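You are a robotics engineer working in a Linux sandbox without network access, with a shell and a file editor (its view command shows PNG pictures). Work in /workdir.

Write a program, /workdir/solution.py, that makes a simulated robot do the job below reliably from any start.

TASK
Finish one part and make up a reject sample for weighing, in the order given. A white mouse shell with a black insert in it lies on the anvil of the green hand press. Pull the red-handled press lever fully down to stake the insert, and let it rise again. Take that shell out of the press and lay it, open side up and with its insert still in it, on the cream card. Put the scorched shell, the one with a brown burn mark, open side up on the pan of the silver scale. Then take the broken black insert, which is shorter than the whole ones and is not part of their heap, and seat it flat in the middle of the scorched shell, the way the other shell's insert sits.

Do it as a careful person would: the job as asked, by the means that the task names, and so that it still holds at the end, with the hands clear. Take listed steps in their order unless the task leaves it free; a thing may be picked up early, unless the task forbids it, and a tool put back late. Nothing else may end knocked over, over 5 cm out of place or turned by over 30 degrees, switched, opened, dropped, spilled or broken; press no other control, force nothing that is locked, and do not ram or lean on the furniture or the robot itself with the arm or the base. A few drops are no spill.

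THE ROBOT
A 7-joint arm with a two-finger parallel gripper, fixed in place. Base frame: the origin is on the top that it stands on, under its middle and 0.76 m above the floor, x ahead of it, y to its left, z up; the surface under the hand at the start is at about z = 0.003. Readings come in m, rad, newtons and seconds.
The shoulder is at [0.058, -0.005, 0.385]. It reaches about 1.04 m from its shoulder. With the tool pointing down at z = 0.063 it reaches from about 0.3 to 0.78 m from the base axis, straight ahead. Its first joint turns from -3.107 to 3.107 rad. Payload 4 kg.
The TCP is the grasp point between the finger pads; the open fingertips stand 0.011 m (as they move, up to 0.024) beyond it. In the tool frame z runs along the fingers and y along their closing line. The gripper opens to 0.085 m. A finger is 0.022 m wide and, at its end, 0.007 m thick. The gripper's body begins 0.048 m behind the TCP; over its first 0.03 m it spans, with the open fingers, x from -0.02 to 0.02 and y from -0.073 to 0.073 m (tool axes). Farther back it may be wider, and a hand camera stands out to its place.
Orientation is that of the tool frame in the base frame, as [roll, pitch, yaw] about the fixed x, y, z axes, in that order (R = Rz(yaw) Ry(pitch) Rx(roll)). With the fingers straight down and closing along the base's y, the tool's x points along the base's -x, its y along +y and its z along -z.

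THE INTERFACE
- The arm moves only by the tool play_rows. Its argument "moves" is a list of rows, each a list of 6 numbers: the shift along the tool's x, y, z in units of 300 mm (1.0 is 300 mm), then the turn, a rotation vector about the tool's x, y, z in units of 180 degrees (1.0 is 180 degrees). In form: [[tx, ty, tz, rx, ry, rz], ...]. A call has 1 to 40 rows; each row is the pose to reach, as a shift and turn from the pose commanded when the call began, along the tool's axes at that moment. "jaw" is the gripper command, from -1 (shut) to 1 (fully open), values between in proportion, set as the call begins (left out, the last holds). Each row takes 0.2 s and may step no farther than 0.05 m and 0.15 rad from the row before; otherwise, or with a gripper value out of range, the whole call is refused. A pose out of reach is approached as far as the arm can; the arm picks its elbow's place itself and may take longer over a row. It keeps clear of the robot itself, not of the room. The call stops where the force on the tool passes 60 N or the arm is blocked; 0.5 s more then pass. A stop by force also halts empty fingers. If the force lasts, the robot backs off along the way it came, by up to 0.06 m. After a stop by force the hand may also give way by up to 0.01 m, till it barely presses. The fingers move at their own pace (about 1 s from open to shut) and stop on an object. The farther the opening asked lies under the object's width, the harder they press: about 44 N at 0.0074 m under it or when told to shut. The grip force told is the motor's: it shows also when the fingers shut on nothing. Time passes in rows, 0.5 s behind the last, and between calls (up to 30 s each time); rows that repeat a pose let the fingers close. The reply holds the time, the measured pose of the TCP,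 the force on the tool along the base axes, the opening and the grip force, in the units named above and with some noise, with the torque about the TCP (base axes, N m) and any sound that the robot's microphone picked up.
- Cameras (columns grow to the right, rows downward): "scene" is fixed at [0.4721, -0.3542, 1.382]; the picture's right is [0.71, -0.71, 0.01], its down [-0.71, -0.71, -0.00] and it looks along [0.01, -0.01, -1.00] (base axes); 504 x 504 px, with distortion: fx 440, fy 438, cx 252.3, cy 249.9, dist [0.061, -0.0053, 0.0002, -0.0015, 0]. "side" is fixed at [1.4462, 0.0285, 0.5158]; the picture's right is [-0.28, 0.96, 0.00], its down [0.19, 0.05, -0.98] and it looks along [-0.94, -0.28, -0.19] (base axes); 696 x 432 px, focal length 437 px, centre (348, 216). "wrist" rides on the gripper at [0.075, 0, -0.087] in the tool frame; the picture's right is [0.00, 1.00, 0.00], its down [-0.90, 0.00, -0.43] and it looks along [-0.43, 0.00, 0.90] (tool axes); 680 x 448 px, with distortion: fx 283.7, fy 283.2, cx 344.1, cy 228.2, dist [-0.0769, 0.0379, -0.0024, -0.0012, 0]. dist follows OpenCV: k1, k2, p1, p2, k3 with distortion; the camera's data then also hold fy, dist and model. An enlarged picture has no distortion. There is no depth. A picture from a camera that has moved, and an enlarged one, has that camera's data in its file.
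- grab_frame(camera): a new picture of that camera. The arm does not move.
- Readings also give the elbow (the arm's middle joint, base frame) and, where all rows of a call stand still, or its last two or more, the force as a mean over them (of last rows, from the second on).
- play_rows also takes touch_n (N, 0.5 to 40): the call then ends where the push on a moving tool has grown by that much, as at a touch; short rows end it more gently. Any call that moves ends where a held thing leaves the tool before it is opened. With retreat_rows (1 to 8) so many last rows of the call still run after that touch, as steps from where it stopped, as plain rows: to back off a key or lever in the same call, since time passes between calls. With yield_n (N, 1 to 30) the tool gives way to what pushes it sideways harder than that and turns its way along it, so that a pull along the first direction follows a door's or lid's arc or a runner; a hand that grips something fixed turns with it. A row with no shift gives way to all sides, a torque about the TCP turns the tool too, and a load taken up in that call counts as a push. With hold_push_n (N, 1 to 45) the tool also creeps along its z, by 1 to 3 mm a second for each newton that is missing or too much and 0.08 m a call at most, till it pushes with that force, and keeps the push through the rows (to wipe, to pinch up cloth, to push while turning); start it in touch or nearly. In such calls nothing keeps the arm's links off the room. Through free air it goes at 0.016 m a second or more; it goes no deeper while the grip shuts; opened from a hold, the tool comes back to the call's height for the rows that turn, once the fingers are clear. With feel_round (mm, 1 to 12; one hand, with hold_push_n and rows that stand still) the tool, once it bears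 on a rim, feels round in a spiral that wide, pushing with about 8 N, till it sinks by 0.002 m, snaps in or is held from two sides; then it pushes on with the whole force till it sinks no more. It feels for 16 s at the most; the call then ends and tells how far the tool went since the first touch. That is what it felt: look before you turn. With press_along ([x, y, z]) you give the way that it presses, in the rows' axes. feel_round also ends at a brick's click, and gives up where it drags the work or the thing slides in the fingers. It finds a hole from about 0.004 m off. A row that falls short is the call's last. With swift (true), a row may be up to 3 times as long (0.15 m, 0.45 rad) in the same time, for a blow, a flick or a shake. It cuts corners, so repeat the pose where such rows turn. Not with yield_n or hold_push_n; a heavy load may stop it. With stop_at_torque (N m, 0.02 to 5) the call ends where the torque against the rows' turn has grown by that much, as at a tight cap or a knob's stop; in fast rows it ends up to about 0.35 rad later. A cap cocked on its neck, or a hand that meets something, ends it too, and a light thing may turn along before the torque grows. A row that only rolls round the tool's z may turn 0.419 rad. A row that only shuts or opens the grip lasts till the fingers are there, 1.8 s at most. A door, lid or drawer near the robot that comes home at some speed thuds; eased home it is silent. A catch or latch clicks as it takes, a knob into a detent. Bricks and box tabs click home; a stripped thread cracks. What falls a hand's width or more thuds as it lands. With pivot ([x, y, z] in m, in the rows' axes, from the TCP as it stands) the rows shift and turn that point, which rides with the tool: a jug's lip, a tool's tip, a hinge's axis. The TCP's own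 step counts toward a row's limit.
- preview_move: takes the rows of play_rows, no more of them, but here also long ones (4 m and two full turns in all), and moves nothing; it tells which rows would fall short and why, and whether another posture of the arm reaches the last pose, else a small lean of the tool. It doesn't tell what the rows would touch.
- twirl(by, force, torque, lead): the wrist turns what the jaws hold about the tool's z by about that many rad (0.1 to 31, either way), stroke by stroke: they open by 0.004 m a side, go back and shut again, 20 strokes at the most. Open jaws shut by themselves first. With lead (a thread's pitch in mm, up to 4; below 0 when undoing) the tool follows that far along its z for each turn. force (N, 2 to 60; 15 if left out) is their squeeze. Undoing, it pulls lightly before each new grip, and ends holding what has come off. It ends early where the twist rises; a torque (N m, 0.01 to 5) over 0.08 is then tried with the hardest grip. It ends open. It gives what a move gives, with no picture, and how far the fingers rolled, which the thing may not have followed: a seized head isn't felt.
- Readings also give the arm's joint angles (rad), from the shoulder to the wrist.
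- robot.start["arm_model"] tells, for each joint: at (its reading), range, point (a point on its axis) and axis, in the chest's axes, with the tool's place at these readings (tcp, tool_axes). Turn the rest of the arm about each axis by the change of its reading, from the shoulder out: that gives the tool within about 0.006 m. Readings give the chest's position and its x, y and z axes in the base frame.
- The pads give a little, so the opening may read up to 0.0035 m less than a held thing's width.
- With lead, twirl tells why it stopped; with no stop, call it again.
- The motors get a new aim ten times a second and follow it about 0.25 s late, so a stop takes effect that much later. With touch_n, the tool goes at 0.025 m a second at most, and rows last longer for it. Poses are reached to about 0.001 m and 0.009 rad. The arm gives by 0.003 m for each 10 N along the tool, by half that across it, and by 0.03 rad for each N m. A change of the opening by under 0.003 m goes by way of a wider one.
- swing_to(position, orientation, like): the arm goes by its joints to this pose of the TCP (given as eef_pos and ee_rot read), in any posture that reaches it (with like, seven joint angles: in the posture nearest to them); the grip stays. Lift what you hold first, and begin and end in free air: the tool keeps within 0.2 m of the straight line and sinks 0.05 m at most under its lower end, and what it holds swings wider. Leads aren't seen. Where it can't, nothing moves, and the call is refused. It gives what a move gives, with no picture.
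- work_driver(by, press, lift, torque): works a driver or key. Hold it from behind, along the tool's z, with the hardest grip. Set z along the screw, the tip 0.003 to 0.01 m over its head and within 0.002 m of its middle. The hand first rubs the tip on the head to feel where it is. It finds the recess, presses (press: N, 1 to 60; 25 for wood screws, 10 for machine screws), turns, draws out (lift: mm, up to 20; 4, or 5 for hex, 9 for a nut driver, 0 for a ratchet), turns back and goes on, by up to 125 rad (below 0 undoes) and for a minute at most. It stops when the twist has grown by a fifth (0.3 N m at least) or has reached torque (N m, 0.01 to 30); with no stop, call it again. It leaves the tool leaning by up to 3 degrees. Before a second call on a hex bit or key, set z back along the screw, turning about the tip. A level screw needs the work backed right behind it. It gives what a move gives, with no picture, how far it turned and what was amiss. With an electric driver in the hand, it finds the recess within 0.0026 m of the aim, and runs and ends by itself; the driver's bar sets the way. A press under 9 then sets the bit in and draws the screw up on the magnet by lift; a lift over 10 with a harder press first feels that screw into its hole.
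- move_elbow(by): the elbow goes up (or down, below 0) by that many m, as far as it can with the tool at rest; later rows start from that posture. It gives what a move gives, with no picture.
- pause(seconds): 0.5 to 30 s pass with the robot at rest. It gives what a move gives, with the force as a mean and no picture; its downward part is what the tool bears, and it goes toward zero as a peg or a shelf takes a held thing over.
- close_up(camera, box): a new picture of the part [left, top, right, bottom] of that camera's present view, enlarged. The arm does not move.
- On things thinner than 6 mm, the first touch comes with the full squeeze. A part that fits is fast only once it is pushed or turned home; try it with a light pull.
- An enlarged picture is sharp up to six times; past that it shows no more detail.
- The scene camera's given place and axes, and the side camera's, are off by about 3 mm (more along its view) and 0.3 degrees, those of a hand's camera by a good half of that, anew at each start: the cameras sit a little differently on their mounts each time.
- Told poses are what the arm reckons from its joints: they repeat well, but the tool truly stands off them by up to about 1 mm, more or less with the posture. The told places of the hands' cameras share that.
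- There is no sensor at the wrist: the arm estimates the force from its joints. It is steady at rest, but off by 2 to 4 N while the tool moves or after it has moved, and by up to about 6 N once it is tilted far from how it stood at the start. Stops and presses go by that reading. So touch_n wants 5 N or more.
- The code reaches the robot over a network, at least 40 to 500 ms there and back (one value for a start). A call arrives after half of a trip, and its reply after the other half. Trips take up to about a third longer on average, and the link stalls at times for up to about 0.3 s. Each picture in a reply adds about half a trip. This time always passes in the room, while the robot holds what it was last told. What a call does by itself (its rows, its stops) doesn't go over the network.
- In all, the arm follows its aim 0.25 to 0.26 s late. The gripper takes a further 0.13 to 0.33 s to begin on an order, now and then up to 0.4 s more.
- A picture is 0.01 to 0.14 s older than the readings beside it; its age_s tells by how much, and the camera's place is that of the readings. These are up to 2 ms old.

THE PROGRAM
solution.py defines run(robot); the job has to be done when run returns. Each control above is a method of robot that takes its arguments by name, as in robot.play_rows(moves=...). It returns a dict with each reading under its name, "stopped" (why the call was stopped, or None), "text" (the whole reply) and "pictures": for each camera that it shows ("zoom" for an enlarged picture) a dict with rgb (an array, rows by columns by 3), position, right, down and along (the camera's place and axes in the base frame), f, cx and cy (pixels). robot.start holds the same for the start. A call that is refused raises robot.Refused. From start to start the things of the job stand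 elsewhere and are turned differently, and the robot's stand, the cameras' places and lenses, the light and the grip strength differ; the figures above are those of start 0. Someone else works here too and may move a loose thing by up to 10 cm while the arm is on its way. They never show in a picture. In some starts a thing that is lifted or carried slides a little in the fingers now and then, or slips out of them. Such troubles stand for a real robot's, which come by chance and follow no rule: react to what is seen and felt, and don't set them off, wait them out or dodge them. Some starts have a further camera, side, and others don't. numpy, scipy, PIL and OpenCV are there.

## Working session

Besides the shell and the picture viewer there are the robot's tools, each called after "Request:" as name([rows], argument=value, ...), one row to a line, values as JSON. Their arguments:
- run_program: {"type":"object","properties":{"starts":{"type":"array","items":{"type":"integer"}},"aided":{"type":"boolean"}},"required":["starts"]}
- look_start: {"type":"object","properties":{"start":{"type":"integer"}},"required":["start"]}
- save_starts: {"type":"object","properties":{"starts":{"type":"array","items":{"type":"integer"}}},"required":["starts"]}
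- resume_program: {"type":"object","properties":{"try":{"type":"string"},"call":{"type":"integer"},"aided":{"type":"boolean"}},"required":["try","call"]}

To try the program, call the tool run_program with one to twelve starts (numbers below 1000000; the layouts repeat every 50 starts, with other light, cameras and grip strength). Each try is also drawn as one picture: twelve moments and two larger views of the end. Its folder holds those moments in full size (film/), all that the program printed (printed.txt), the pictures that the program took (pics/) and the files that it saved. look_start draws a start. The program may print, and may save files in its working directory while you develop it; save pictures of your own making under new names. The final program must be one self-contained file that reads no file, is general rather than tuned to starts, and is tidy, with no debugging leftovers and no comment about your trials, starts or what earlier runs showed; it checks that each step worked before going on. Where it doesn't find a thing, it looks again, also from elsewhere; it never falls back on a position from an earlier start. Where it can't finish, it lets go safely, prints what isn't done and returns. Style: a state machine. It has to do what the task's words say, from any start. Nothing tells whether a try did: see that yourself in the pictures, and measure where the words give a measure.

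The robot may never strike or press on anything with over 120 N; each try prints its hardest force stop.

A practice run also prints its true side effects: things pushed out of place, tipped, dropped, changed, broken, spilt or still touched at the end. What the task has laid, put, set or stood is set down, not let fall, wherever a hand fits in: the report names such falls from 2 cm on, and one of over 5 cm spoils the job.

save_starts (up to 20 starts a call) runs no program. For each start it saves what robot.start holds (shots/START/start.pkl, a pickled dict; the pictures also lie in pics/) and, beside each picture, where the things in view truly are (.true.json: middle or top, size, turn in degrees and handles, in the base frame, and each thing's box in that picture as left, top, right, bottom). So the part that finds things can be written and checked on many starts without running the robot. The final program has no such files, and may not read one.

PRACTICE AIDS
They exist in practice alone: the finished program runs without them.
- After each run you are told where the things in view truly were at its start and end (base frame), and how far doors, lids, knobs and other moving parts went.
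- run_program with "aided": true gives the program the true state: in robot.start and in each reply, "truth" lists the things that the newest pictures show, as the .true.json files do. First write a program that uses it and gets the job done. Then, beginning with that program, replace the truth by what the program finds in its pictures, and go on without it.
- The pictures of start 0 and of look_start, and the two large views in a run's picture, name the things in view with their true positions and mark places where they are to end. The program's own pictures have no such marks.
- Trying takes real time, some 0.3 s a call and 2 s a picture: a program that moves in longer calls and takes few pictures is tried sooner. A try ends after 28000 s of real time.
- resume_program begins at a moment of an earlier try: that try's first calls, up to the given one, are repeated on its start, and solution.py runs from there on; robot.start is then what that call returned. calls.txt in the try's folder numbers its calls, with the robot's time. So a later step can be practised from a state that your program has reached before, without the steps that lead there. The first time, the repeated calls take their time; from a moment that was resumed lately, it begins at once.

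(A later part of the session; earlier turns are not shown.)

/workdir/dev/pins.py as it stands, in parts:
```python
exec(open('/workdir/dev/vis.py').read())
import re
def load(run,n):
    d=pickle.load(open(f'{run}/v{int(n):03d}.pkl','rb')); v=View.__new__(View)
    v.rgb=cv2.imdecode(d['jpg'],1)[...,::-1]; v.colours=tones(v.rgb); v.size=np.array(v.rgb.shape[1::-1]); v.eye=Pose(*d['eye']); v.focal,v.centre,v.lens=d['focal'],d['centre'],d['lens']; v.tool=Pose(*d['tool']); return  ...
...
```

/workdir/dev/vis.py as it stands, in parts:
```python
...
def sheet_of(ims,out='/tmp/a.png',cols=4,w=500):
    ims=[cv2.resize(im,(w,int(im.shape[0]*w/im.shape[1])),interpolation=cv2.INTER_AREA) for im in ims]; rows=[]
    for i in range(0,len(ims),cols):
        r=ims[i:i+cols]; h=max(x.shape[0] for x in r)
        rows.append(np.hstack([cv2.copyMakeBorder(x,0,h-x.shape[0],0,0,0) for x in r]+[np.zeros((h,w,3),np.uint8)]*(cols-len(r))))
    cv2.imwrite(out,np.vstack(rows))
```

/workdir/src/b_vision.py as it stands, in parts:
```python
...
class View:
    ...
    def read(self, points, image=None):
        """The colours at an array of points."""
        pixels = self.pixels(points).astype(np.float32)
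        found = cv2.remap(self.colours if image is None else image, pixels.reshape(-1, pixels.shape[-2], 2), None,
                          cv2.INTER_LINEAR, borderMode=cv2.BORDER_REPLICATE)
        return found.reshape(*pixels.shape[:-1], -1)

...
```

```bash
cd /workdir && for n in 3 5 12 4 6 7 9 10; do echo "--- $n"; awk '/TEST DROP/{f=1} f' runs/034_start$n/log.txt | grep -E "!!|TRUE tilted|sightings|fit |still_there|== lay|== weigh" | awk '/TRUE/{k=$5 $6 $7 $8 $9 $10; if(s[k]++) next} /sightings/&&/-> \[\]/{if(e++>3) next} /SCALE/{next} {print}' | sed 's/  */ /g' | cut -c1-150 | head -16; done
```

```text
--- 3
 89 !! lay_part: TEST DROP p 170 []
 101 TRUE tilted mouse shell [0.53 -0.578 0.127] -51 18
 101 TRUE tilted scorched mouse shell [0.658 -0.244 0.014] 143 0
 115 sightings view16 finished part [0.454, -0.4986, 0.0] 0.13 -> []
 118 sightings view18 finished part [0.454, -0.4986, 0.0] 0.15 -> [(0.73 <498.2 -607.8 6.0 y-52.5 t0.0> WHOLEp)]
 125 TRUE tilted mouse shell [0.501 -0.539 0.032] -31 25
 125 TRUE tilted mouse shell [0.651 -0.773 0.034] -147 11
 125 TRUE tilted mouse shell [0.655 -0.768 0.024] -148 3
 125 TRUE tilted mouse shell [0.657 -0.767 0.017] -148 0
 125 sightings view19 finished part [0.4982, -0.6078, 0.006] 0.13 -> []
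 138 sightings view21 finished part [0.454, -0.4986, 0.0] 0.15 -> [(0.69 <489.1 -548.0 6.0 y-37.5 t0.0> WHOLEp)]
 148 sightings view22 finished part [0.4891, -0.548, 0.006] 0.13 -> [(0.76 <503.4 -541.5 6.0 y-30.0 t0.0> WHOLEp)]
 150 sightings view23 finished part [0.5034, -0.5415, 0.006] 0.012 -> [(0.74 <503.4 -541.5 6.0 y-30.0 t0.0> WHOLEp)]
 150 fit [view23] WHOLEp <503.4 -541.5 6.0 y-30.0 t0.0> 0.00156 -> [<503.7 -543.0 6.0 y-34.9 t0.0> 0.6011]
 150 == lay_part
 158 still_there finished part <503.7 -543.0 4.0 y-34.9 t0.0> -> False
--- 5
 96 !! lay_part: TEST DROP p 110 []
 105 TRUE tilted mouse shell [0.41 -0.449 0.025] -57 13
 105 TRUE tilted scorched mouse shell [0.594 -0.141 0.014] -45 0
 119 sightings view16 finished part [0.3924, -0.431, 0.0] 0.13 -> [(0.69 <413.2 -450.5 6.0 y-60.0 t0.0> WHOLEp)]
 120 sightings view17 finished part [0.4132, -0.4505, 0.006] 0.012 -> [(0.69 <413.2 -450.5 6.0 y-60.0 t0.0> WHOLEp)]
 120 fit [view17] WHOLEp <413.2 -450.5 6.0 y-60.0 t0.0> 0.00156 -> [<414.2 -449.6 6.0 y-57.4 t0.0> 0.7424]
 120 == lay_part
 129 still_there finished part <414.2 -449.6 4.0 y-57.4 t0.0> -> False
 129 !! lay_part: the finished part has moved
 158 sightings view23 finished part [0.3924, -0.431, 0.0] 0.13 -> [(0.68 <413.2 -450.5 6.0 y-60.0 t0.0> WHOLEp)]
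 159 sightings view24 finished part [0.4132, -0.4505, 0.006] 0.012 -> [(0.69 <413.2 -450.5 6.0 y-60.0 t0.0> WHOLEp)]
 159 fit [view24] WHOLEp <413.2 -450.5 6.0 y-60.0 t0.0> 0.00156 -> [<414.2 -449.7 6.0 y-57.3 t0.0> 0.7507]
 159 == lay_part
 168 still_there finished part <414.2 -449.7 4.0 y-57.3 t0.0> -> False
 168 !! lay_part: the finished part has moved
 197 sightings view30 finished part [0.3924, -0.431, 0.0] 0.13 -> [(0.68 <413.2 -450.5 6.0 y-60.0 t0.0> WHOLEp)]
--- 12
 109 !! lay_part: TEST DROP p 145 []
 121 TRUE tilted mouse shell [0.477 -0.522 0.025] -61 13
 121 TRUE tilted scorched mouse shell [0.656 -0.235 0.014] 144 0
 134 sightings view17 finished part [0.4566, -0.5034, 0.0] 0.13 -> [(0.67 <480.0 -524.2 6.0 y-67.5 t0.0> WHOLEp)]
 136 sightings view18 finished part [0.48, -0.5242, 0.006] 0.012 -> [(0.68 <480.0 -524.2 6.0 y-67.5 t0.0> WHOLEp)]
 136 fit [view18] WHOLEp <480.0 -524.2 6.0 y-67.5 t0.0> 0.00156 -> [<480.5 -523.5 6.0 y-63.6 t0.0> 0.7091]
 136 == lay_part
 144 still_there finished part <480.5 -523.5 4.0 y-63.6 t0.0> -> False
 144 !! lay_part: the finished part has moved
 168 sightings view24 finished part [0.4566, -0.5034, 0.0] 0.13 -> [(0.67 <480.0 -524.2 6.0 y-67.5 t0.0> WHOLEp)]
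 170 sightings view25 finished part [0.48, -0.5242, 0.006] 0.012 -> [(0.68 <480.0 -524.2 6.0 y-67.5 t0.0> WHOLEp)]
 170 fit [view25] WHOLEp <480.0 -524.2 6.0 y-67.5 t0.0> 0.00156 -> [<480.5 -523.7 6.0 y-63.5 t0.0> 0.7119]
 170 == lay_part
 178 still_there finished part <480.5 -523.7 4.0 y-63.5 t0.0> -> False
 178 !! lay_part: the finished part has moved
 202 sightings view31 finished part [0.4566, -0.5034, 0.0] 0.13 -> [(0.66 <480.0 -524.2 6.0 y-67.5 t0.0> WHOLEp)]
--- 4
 104 !! lay_part: TEST DROP p 130 []
 114 TRUE tilted mouse shell [0.405 -0.451 0.025] -55 12
 114 TRUE tilted scorched mouse shell [0.572 -0.107 0.014] -109 0
 131 sightings view16 finished part [0.3958, -0.4309, 0.0] 0.13 -> [(0.78 <410.1 -451.7 6.0 y-60.0 t0.0> WHOLEp)]
 133 sightings view17 finished part [0.4101, -0.4517, 0.006] 0.012 -> [(0.81 <410.1 -451.7 6.0 y-60.0 t0.0> WHOLEp)]
 133 fit [view17] WHOLEp <410.1 -451.7 6.0 y-60.0 t0.0> 0.00156 -> [<410.4 -451.3 6.0 y-57.0 t0.0> 0.8283]
 133 == lay_part
 143 still_there finished part <410.4 -451.3 4.0 y-57.0 t0.0> -> True
 166 TRUE tilted mouse shell [0.304 -0.405 0.018] -43 0
 172 sightings view20 finished part [0.3039, -0.4006, 0.0] 0.13 -> [(0.78 <305.2 -404.5 6.0 y-45.0 t0.0> WHOLEp)]
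 175 sightings view21 finished part [0.3052, -0.4045, 0.006] 0.012 -> [(0.80 <306.5 -404.5 6.0 y-45.0 t0.0> WHOLEp)]
 175 fit [view21] WHOLEp <306.5 -404.5 6.0 y-45.0 t0.0> 0.00156 -> [<306.0 -404.6 6.0 y-43.7 t0.0> 0.9723]
 185 sightings view24 scorched shell [0.6004, -0.1207, 0.021] 0.6 -> [(0.85 <573.4 -108.7 0.0 y-105.0 t0.0> SCORCHEDg) (0.80 <573.4 -108.7 3.0 y-112.5
 196 sightings view25 scorched shell [0.5734, -0.1087, 0.0] 0.13 -> [(0.86 <573.4 -105.7 0.0 y-112.5 t0.0> SCORCHEDg) (0.77 <573.4 -102.7 3.0 y-105.0 
 199 sightings view26 scorched shell [0.5734, -0.1057, 0.0] 0.012 -> [(0.86 <573.4 -105.7 0.0 y-112.5 t0.0> SCORCHEDg) (0.77 <573.4 -102.7 3.0 y-105.0
 199 fit [view26] SCORCHEDg <573.4 -105.7 0.0 y-112.5 t0.0> 0.0036 -> [<573.1 -105.0 0.0 y-109.3 t0.0> 0.9576]
--- 6
 90 !! lay_part: TEST DROP p 90 []
 102 TRUE tilted mouse shell [0.423 -0.475 0.019] -50 5
 102 TRUE tilted scorched mouse shell [0.602 -0.088 0.014] -18 0
 114 sightings view16 finished part [0.418, -0.4675, 0.0] 0.13 -> [(0.80 <423.2 -475.3 6.0 y-52.5 t0.0> WHOLEp)]
 116 sightings view17 finished part [0.4232, -0.4753, 0.006] 0.012 -> [(0.83 <423.2 -475.3 6.0 y-52.5 t0.0> WHOLEp)]
 116 fit [view17] WHOLEp <423.2 -475.3 6.0 y-52.5 t0.0> 0.00156 -> [<423.0 -475.1 6.0 y-53.4 t0.0> 0.9751]
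 116 == lay_part
 124 still_there finished part <423.0 -475.1 4.0 y-53.4 t0.0> -> True
 143 TRUE tilted mouse shell [0.354 -0.455 0.018] -45 0
 146 sightings view20 finished part [0.3541, -0.4539, 0.0] 0.13 -> [(0.78 <354.1 -455.2 6.0 y-45.0 t0.0> WHOLEp)]
 148 sightings view21 finished part [0.3541, -0.4552, 0.006] 0.012 -> [(0.79 <354.1 -455.2 6.0 y-45.0 t0.0> WHOLEp)]
 148 fit [view21] WHOLEp <354.1 -455.2 6.0 y-45.0 t0.0> 0.00156 -> [<355.0 -454.9 6.0 y-48.0 t0.0> 0.9751]
 157 sightings view24 scorched shell [0.638, -0.1578, 0.021] 0.6 -> [(0.84 <596.0 -94.8 0.0 y-22.5 t0.0> SCORCHEDg) (0.81 <596.0 -94.8 3.0 y-15.0 t0.0
 167 sightings view25 scorched shell [0.596, -0.0948, 0.0] 0.13 -> [(0.86 <602.0 -85.8 0.0 y-22.5 t0.0> SCORCHEDg) (0.76 <599.0 -85.8 3.0 y-22.5 t0.0>
 169 sightings view26 scorched shell [0.602, -0.0858, 0.0] 0.012 -> [(0.86 <602.0 -85.8 0.0 y-22.5 t0.0> SCORCHEDg) (0.77 <602.0 -85.8 3.0 y-22.5 t0.0
 169 fit [view26] SCORCHEDg <602.0 -85.8 0.0 y-22.5 t0.0> 0.0036 -> [<602.6 -87.2 0.0 y-18.3 t0.0> 0.8559]
--- 7
 112 !! lay_part: TEST DROP p 70 []
 121 TRUE tilted mouse shell [0.389 -0.495 0.018] -63 0
 121 TRUE tilted scorched mouse shell [0.603 -0.162 0.014] 158 0
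 124 sightings view14 finished part [0.4213, -0.4789, 0.0] 0.13 -> [(0.80 <390.1 -495.8 6.0 y-60.0 t0.0> WHOLEp)]
 126 sightings view15 finished part [0.3901, -0.4958, 0.006] 0.012 -> [(0.81 <388.8 -495.8 6.0 y-60.0 t0.0> WHOLEp)]
 126 fit [view15] WHOLEp <388.8 -495.8 6.0 y-60.0 t0.0> 0.00156 -> [<389.5 -495.6 6.0 y-62.5 t0.0> 0.9806]
 126 == lay_part
 134 still_there finished part <389.5 -495.6 4.0 y-62.5 t0.0> -> True
 153 TRUE tilted mouse shell [0.355 -0.453 0.018] -46 0
 156 sightings view18 finished part [0.3548, -0.4547, 0.0] 0.13 -> [(0.81 <356.1 -454.7 6.0 y-45.0 t0.0> WHOLEp)]
 158 sightings view19 finished part [0.3561, -0.4547, 0.006] 0.012 -> [(0.83 <356.1 -454.7 6.0 y-45.0 t0.0> WHOLEp)]
 158 fit [view19] WHOLEp <356.1 -454.7 6.0 y-45.0 t0.0> 0.00156 -> [<355.9 -454.3 6.0 y-45.4 t0.0> 0.9751]
 167 sightings view22 scorched shell [0.6356, -0.1578, 0.021] 0.6 -> [(0.85 <599.6 -169.8 0.0 y157.5 t0.0> SCORCHEDg) (0.78 <599.6 -169.8 3.0 y157.5 t
 177 sightings view23 scorched shell [0.5996, -0.1698, 0.0] 0.13 -> [(0.88 <605.6 -163.8 0.0 y157.5 t0.0> SCORCHEDg) (0.79 <605.6 -163.8 3.0 y157.5 t0
 179 sightings view24 scorched shell [0.6056, -0.1638, 0.0] 0.012 -> [(0.87 <605.6 -163.8 0.0 y157.5 t0.0> SCORCHEDg) (0.79 <605.6 -163.8 3.0 y157.5 t
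 179 fit [view24] SCORCHEDg <605.6 -163.8 0.0 y157.5 t0.0> 0.0036 -> [<603.7 -162.5 0.0 y157.7 t0.0> 0.9831]
--- 9
 95 !! lay_part: TEST DROP p 45 []
 108 TRUE tilted mouse shell [0.424 -0.497 0.018] -49 0
 108 TRUE tilted scorched mouse shell [0.609 -0.193 0.014] -43 0
 110 sightings view13 finished part [0.4323, -0.5045, 0.0] 0.13 -> [(0.82 <424.5 -498.0 6.0 y-45.0 t0.0> WHOLEp)]
 112 sightings view14 finished part [0.4245, -0.498, 0.006] 0.012 -> [(0.84 <424.5 -498.0 6.0 y-45.0 t0.0> WHOLEp)]
 112 fit [view14] WHOLEp <424.5 -498.0 6.0 y-45.0 t0.0> 0.00156 -> [<425.2 -497.7 6.0 y-47.1 t0.0> 0.9806]
 112 == lay_part
 121 still_there finished part <425.2 -497.7 4.0 y-47.1 t0.0> -> True
 141 TRUE tilted mouse shell [0.39 -0.489 0.018] -45 0
 144 sightings view17 finished part [0.3908, -0.4889, 0.0] 0.13 -> [(0.81 <390.8 -490.2 6.0 y-45.0 t0.0> WHOLEp)]
 146 sightings view18 finished part [0.3908, -0.4902, 0.006] 0.012 -> [(0.82 <390.8 -490.2 6.0 y-45.0 t0.0> WHOLEp)]
 146 fit [view18] WHOLEp <390.8 -490.2 6.0 y-45.0 t0.0> 0.00156 -> [<391.3 -489.5 6.0 y-44.1 t0.0> 0.9834]
 156 sightings view21 scorched shell [0.6712, -0.1923, 0.021] 0.6 -> [(0.85 <611.2 -195.3 0.0 y-45.0 t0.0> SCORCHEDg) (0.79 <611.2 -195.3 3.0 y-45.0 t
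 166 sightings view22 scorched shell [0.6112, -0.1953, 0.0] 0.13 -> [(0.85 <608.2 -192.3 0.0 y-45.0 t0.0> SCORCHEDg) (0.77 <608.2 -192.3 3.0 y-45.0 t0
 168 sightings view23 scorched shell [0.6082, -0.1923, 0.0] 0.012 -> [(0.86 <608.2 -192.3 0.0 y-45.0 t0.0> SCORCHEDg) (0.78 <608.2 -192.3 3.0 y-45.0 t
 168 fit [view23] SCORCHEDg <608.2 -192.3 0.0 y-45.0 t0.0> 0.0036 -> [<609.9 -192.9 0.0 y-42.8 t0.0> 0.9153]
--- 10
 95 !! lay_part: TEST DROP p 25 []
 108 TRUE tilted mouse shell [0.375 -0.461 0.018] -54 0
 108 TRUE tilted scorched mouse shell [0.58 -0.099 0.014] -131 0
 111 sightings view13 finished part [0.3775, -0.4619, 0.0] 0.13 -> [(0.86 <374.9 -461.9 6.0 y-52.5 t0.0> WHOLEp)]
 113 sightings view14 finished part [0.3749, -0.4619, 0.006] 0.012 -> [(0.87 <374.9 -461.9 6.0 y-52.5 t0.0> WHOLEp)]
 113 fit [view14] WHOLEp <374.9 -461.9 6.0 y-52.5 t0.0> 0.00156 -> [<375.0 -461.7 6.0 y-52.8 t0.0> 0.9889]
 113 == lay_part
 122 still_there finished part <375.0 -461.7 4.0 y-52.8 t0.0> -> True
 141 TRUE tilted mouse shell [0.355 -0.453 0.018] -46 0
 144 sightings view17 finished part [0.3542, -0.454, 0.0] 0.13 -> [(0.81 <354.2 -454.0 6.0 y-45.0 t0.0> WHOLEp)]
 146 sightings view18 finished part [0.3542, -0.454, 0.006] 0.012 -> [(0.83 <355.5 -454.0 6.0 y-45.0 t0.0> WHOLEp)]
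 146 fit [view18] WHOLEp <355.5 -454.0 6.0 y-45.0 t0.0> 0.00156 -> [<355.1 -453.7 6.0 y-45.0 t0.0> 0.9806]
 155 sightings view21 scorched shell [0.6348, -0.1584, 0.021] 0.6 -> [(0.87 <577.8 -95.4 0.0 y-127.5 t0.0> SCORCHEDg) (0.80 <577.8 -95.4 3.0 y-127.5 t
 165 sightings view22 scorched shell [0.5778, -0.0954, 0.0] 0.13 -> [(0.88 <580.8 -98.4 0.0 y-127.5 t0.0> SCORCHEDg) (0.79 <580.8 -98.4 3.0 y-127.5 t0
 168 sightings view23 scorched shell [0.5808, -0.0984, 0.0] 0.012 -> [(0.88 <580.8 -98.4 0.0 y-127.5 t0.0> SCORCHEDg) (0.79 <580.8 -98.4 3.0 y-127.5 t
 168 fit [view23] SCORCHEDg <580.8 -98.4 0.0 y-127.5 t0.0> 0.0036 -> [<580.5 -99.2 0.0 y-130.0 t0.0> 0.8814]
```

```bash
cd /workdir && for n in 4 6 7 9 10; do echo "--- $n"; awk '/TEST DROP s/{f=1} f' runs/034_start$n/log.txt | grep -E "!!|TRUE tilted sc|sightings|fit |still_there|== lay|== weigh" | awk '/TRUE/{k=$5 $6 $7 $8 $9 $10; if(s[k]++) next} /sightings/&&/-> \[\]/{if(e++>1) next} /SCALE/{next} {print}' | sed 's/  */ /g' | cut -c1-150 | head -20; done
cat > dev/show2.py <<'E'
import sys,pickle,cv2,numpy as np
exec(open('/workdir/dev/vis.py').read())
ims=[]
for a in sys.argv[1].split(','):
    r,n=a.split(':'); d=pickle.load(open(f'/workdir/runs/{r}/v{int(n):03d}.pkl','rb')); im=cv2.imdecode(d['jpg'],1); cv2.putText(im,a,(4,24),0,0.9,(0,255,255),2); ims.append(im)
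sheet_of(ims,cols=int(sys.argv[2]),w=int(sys.argv[3]))
E
```

```text
--- 4
 222 !! weigh_shell: TEST DROP s 120 []
 240 TRUE tilted scorched mouse shell [0.535 -0.167 0.024] -83 22
 247 sightings view30 scorched shell [0.5338, -0.1667, 0.0] 0.13 -> [(0.69 <536.8 -163.7 0.0 y-75.0 t0.0> SCORCHEDg)]
 250 sightings view31 scorched shell [0.5368, -0.1637, 0.0] 0.012 -> [(0.68 <536.8 -163.7 0.0 y-75.0 t0.0> SCORCHEDg)]
 250 fit [view31] SCORCHEDg <536.8 -163.7 0.0 y-75.0 t0.0> 0.0036 -> [<537.0 -168.4 0.0 y-79.1 t0.0> 0.7797]
 268 fit [view30 view32] SCORCHEDg <537.0 -168.4 -0.0 y-79.1 t0.0> 0.0036 -> [<533.2 -169.6 8.2 y-81.3 t15.5> 0.8475]
 268 fit [view30 view32] SCORCHEDg <532.2 -173.1 8.9 y-78.2 t15.0> 0.0036 -> [<533.7 -169.4 7.3 y-81.3 t15.3> 0.8475]
 268 fit [view30 view32] SCORCHEDg <527.8 -177.6 11.5 y-75.4 t30.0> 0.0036 -> [<530.4 -170.3 12.4 y-82.9 t22.4> 0.9237]
 268 fit [view30 view32] SCORCHEDg <532.1 -173.1 16.9 y-78.2 t15.0> 0.0036 -> [<530.4 -170.2 12.1 y-82.6 t22.5> 0.911]
 268 fit [view30 view32] SCORCHEDg <527.7 -177.5 19.5 y-75.4 t30.0> 0.0036 -> [<530.3 -170.2 12.3 y-83.1 t22.5> 0.9237]
 268 fit [view30 view32] SCORCHEDg <536.8 -168.2 21.0 y-79.1 t0.0> 0.0036 -> [<533.2 -169.5 8.2 y-81.6 t15.7> 0.8432]
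 268 == weigh_shell
 284 still_there scorched shell <530.4 -170.3 12.4 y-82.9 t22.4> -> True
 295 !! weigh_shell: TEST DROP s 80 []
 308 TRUE tilted scorched mouse shell [0.51 -0.199 0.035] -76 0
 316 sightings view36 scorched shell [0.5097, -0.2009, 0.0] 0.13 -> []
 319 sightings view37 scorched shell [0.5097, -0.2009, 0.0] 0.6 -> []
 340 sightings view39 scorched shell [0.5097, -0.2009, 0.0] 0.6 -> [(0.76 <497.7 -203.9 21.0 y-45.0 t0.0> SCORCHEDp)]
 372 sightings view42 scorched shell [0.5097, -0.2009, 0.0] 0.6 -> [(0.67 <491.7 -212.9 21.0 y-30.0 t0.0> SCORCHEDp)]
 403 sightings view45 scorched shell [0.5097, -0.2009, 0.0] 0.6 -> [(0.67 <380.7 33.1 3.0 y-150.0 t0.0> SCORCHEDd)]
--- 6
 188 !! weigh_shell: TEST DROP s 100 []
 196 TRUE tilted scorched mouse shell [0.547 -0.193 0.023] -48 39
 202 sightings view30 scorched shell [0.5423, -0.2109, 0.0] 0.13 -> []
 204 sightings view31 scorched shell [0.5423, -0.2109, 0.0] 0.6 -> []
 223 sightings view33 scorched shell [0.5423, -0.2109, 0.0] 0.6 -> [(0.70 <521.3 -219.9 21.0 y7.5 t0.0> SCORCHEDp)]
 269 sightings view38 scorched shell [0.5423, -0.2109, 0.0] 0.6 -> [(0.68 <416.3 -3.9 3.0 y-150.0 t0.0> SCORCHEDd)]
 301 !! check_shell: the scorched shell is not to be found
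 345 sightings view47 scorched shell [0.5423, -0.2109, 0.0] 0.6 -> [(0.70 <521.3 -219.9 21.0 y7.5 t0.0> SCORCHEDp)]
 389 sightings view52 scorched shell [0.5423, -0.2109, 0.0] 0.6 -> [(0.68 <416.3 -3.9 3.0 y-150.0 t0.0> SCORCHEDd)]
 420 !! check_shell: the scorched shell is not to be found
 432 !! Not done: putting the scorched shell on the scale, seating the broken insert, the last check
--- 7
 227 !! weigh_shell: TEST DROP s 90 []
 235 TRUE tilted scorched mouse shell [0.573 -0.253 0.035] 145 0
 242 sightings view34 scorched shell [0.5715, -0.254, 0.0] 0.13 -> [(0.67 <574.5 -257.0 21.0 y142.5 t0.0> SCORCHEDp) (0.67 <574.5 -248.0 0.0 y150.0 t0
 244 sightings view35 scorched shell [0.5745, -0.257, 0.021] 0.012 -> []
 248 sightings view36 scorched shell [0.5745, -0.257, 0.021] 0.13 -> [(0.67 <574.5 -254.0 21.0 y142.5 t0.0> SCORCHEDp) (0.67 <574.5 -248.0 0.0 y150.0 
 250 sightings view37 scorched shell [0.5745, -0.254, 0.021] 0.012 -> []
 265 sightings view39 scorched shell [0.5715, -0.254, 0.0] 0.6 -> [(0.67 <568.5 -257.0 21.0 y142.5 t0.0> SCORCHEDp)]
 279 sightings view40 scorched shell [0.5685, -0.257, 0.021] 0.13 -> [(0.68 <574.5 -257.0 21.0 y142.5 t0.0> SCORCHEDp) (0.67 <574.5 -248.0 0.0 y150.0 
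 284 sightings view42 scorched shell [0.5745, -0.257, 0.021] 0.13 -> [(0.67 <574.5 -257.0 21.0 y142.5 t0.0> SCORCHEDp) (0.67 <574.5 -248.0 0.0 y150.0 
 287 sightings view43 scorched shell [0.5745, -0.257, 0.021] 0.012 -> [(0.66 <574.5 -257.0 21.0 y142.5 t0.0> SCORCHEDp)]
 287 fit [view43] SCORCHEDp <574.5 -257.0 21.0 y142.5 t0.0> 0.0036 -> [<575.3 -253.4 21.0 y143.3 t0.0> 0.7712]
 298 fit [view42 view44] SCORCHEDg <575.5 -253.1 0.0 y143.3 t0.0> 0.0036 -> [<579.3 -253.0 14.1 y140.7 t7.0> 0.8432]
 298 fit [view42 view44] SCORCHEDg <570.7 -258.0 8.9 y143.1 t15.0> 0.0036 -> [<575.1 -254.3 19.2 y143.8 t3.3> 0.9322]
 298 fit [view42 view44] SCORCHEDg <566.3 -262.4 11.5 y142.3 t30.0> 0.0036 -> [<575.2 -254.3 19.2 y143.7 t3.0> 0.928]
 298 fit [view42 view44] SCORCHEDg <570.7 -258.1 16.9 y143.1 t15.0> 0.0036 -> [<575.3 -253.3 20.0 y143.6 t2.4> 0.8983]
 298 fit [view42 view44] SCORCHEDg <566.3 -262.5 19.5 y142.3 t30.0> 0.0036 -> [<573.2 -256.1 22.7 y143.7 t10.5> 0.8263]
 298 fit [view42 view44] SCORCHEDg <575.3 -253.4 21.0 y143.3 t0.0> 0.0036 -> [<575.0 -254.2 19.5 y143.7 t2.7> 0.928]
 298 == weigh_shell
 305 still_there scorched shell <575.1 -254.3 19.2 y143.8 t3.3> -> True
 330 TRUE tilted scorched mouse shell [0.493 -0.297 0.035] 137 0
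--- 9
 186 !! weigh_shell: TEST DROP s 115 []
 195 TRUE tilted scorched mouse shell [0.589 -0.221 0.019] -45 16
 202 sightings view27 scorched shell [0.5868, -0.233, 0.0] 0.13 -> [(0.68 <589.8 -218.0 0.0 y-45.0 t0.0> SCORCHEDg)]
 205 sightings view28 scorched shell [0.5898, -0.218, 0.0] 0.012 -> [(0.67 <589.8 -218.0 0.0 y-45.0 t0.0> SCORCHEDg)]
 205 fit [view28] SCORCHEDg <589.8 -218.0 0.0 y-45.0 t0.0> 0.0036 -> [<590.3 -219.5 0.0 y-43.3 t0.0> 0.6949]
 214 fit [view27 view29] SCORCHEDg <590.3 -219.5 -0.0 y-43.3 t0.0> 0.0036 -> [<586.2 -223.2 4.4 y-44.2 t16.8> 0.9576]
 214 fit [view27 view29] SCORCHEDg <585.4 -224.8 8.9 y-43.3 t15.0> 0.0036 -> [<586.1 -223.3 4.6 y-44.3 t17.0> 0.9576]
 214 fit [view27 view29] SCORCHEDg <581.0 -229.3 11.5 y-43.5 t30.0> 0.0036 -> [<586.1 -223.3 4.5 y-44.4 t16.7> 0.9576]
 214 fit [view27 view29] SCORCHEDg <585.3 -225.3 16.9 y-43.3 t15.0> 0.0036 -> [<586.0 -223.2 4.3 y-44.4 t16.9> 0.9492]
 214 fit [view27 view29] SCORCHEDg <580.8 -229.8 19.5 y-43.5 t30.0> 0.0036 -> [<586.2 -223.1 4.3 y-44.5 t16.3> 0.9449]
 214 fit [view27 view29] SCORCHEDg <589.9 -220.9 21.0 y-43.3 t0.0> 0.0036 -> [<586.3 -222.9 4.1 y-44.0 t16.0> 0.9237]
 214 == weigh_shell
 227 still_there scorched shell <586.2 -223.2 4.4 y-44.2 t16.8> -> True
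 246 TRUE tilted scorched mouse shell [0.529 -0.336 0.035] -45 0
 253 sightings view33 scorched shell [0.529, -0.3348, 0.0] 0.13 -> [(0.83 <529.0 -334.8 21.0 y-45.0 t0.0> SCORCHEDp)]
 255 sightings view34 scorched shell [0.529, -0.3348, 0.021] 0.012 -> [(0.85 <529.0 -334.8 21.0 y-45.0 t0.0> SCORCHEDp)]
 255 fit [view34] SCORCHEDp <529.0 -334.8 21.0 y-45.0 t0.0> 0.0036 -> [<529.6 -336.5 21.0 y-45.6 t0.0> 0.7373]
 260 !! Done.
--- 10
 191 !! weigh_shell: TEST DROP s 105 []
 203 TRUE tilted scorched mouse shell [0.541 -0.187 0.026] 165 28
 209 sightings view27 scorched shell [0.5385, -0.2038, 0.0] 0.13 -> [(0.69 <538.5 -182.8 0.0 y165.0 t0.0> SCORCHEDg)]
 212 sightings view28 scorched shell [0.5385, -0.1828, 0.0] 0.012 -> [(0.68 <538.5 -182.8 0.0 y165.0 t0.0> SCORCHEDg)]
 212 fit [view28] SCORCHEDg <538.5 -182.8 0.0 y165.0 t0.0> 0.0036 -> [<538.7 -185.0 0.0 y160.3 t0.0> 0.5763]
 222 fit [view27 view29] SCORCHEDg <538.7 -184.9 -0.0 y160.3 t0.0> 0.0036 -> [<537.3 -189.9 5.3 y164.0 t21.7> 0.8644]
 222 fit [view27 view29] SCORCHEDg <534.0 -190.5 8.9 y159.6 t15.0> 0.0036 -> [<536.4 -190.6 11.2 y164.8 t25.8> 0.8729]
 222 fit [view27 view29] SCORCHEDg <529.6 -194.9 11.5 y157.3 t30.0> 0.0036 -> [<537.6 -191.8 13.7 y164.6 t29.0> 0.8814]
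 222 fit [view27 view29] SCORCHEDg <534.0 -191.3 16.9 y159.6 t15.0> 0.0036 -> [<537.0 -190.7 9.1 y164.9 t25.0> 0.8475]
 222 fit [view27 view29] SCORCHEDg <529.6 -195.7 19.5 y157.3 t30.0> 0.0036 -> [<536.8 -192.1 14.8 y165.4 t29.2> 0.8941]
 222 fit [view27 view29] SCORCHEDg <538.8 -187.1 21.0 y160.3 t0.0> 0.0036 -> [<536.9 -190.6 9.4 y164.5 t25.1> 0.8347]
 222 == weigh_shell
 235 still_there scorched shell <536.8 -192.1 14.8 y165.4 t29.2> -> True
 255 TRUE tilted scorched mouse shell [0.496 -0.301 0.035] 138 0
 263 sightings view33 scorched shell [0.4941, -0.2983, 0.0] 0.13 -> [(0.86 <500.1 -301.3 21.0 y142.5 t0.0> SCORCHEDp)]
 265 sightings view34 scorched shell [0.5001, -0.3013, 0.021] 0.012 -> [(0.85 <500.1 -301.3 21.0 y142.5 t0.0> SCORCHEDp)]
 265 fit [view34] SCORCHEDp <500.1 -301.3 21.0 y142.5 t0.0> 0.0036 -> [<498.0 -301.5 21.0 y137.3 t0.0> 0.8983]
 270 !! Done.
```

```bash
cd /workdir && awk '$1>=89 && $1<=126' runs/034_start3/log.txt | grep -E "swing|spot|fit|==" | cut -c1-140; python3 dev/show2.py 034_start3:13,034_start3:14,034_start3:15,034_start3:19,034_start3:22,034_start5:16,034_start6:30,034_start4:36,034_start12:17 3 480
```

```text
  89 == stand_clear
  94 == check_part
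 100      swing <370.4 -464.0 133.2 y-51.4 t25.5> [-0.65, 0.8, 0.52, 1.95, -1.6, 0.39, 1.56]
 105      swing <465.3 -541.4 227.2 y-40.2 t65.5> [-0.74, 0.92, 0.51, 2.01, -2.59, 1.07, 2.6]
 106      spot view13 WHOLEp [[0.2784 <560.4 -627.9 117.0 y-26.3 t0.0>]]
 108      spot view14 WHOLEp [[0.5432 <531.9 -579.6 115.0 y-48.8 t0.0>]]
 109      spot view15 WHOLEp [[0.2982 <460.5 -551.4 115.0 y-33.8 t0.0>]]
 114      swing <433.7 -476.3 87.1 y-47.7 t25.5> [-0.6, 0.96, 0.52, 1.78, -1.6, 0.41, 1.49]
 124      swing <470.3 -596.5 93.1 y-22.0 t25.5> [-1.1, 1.1, -0.0, 1.13, -0.51, 0.64, 1.08]
```

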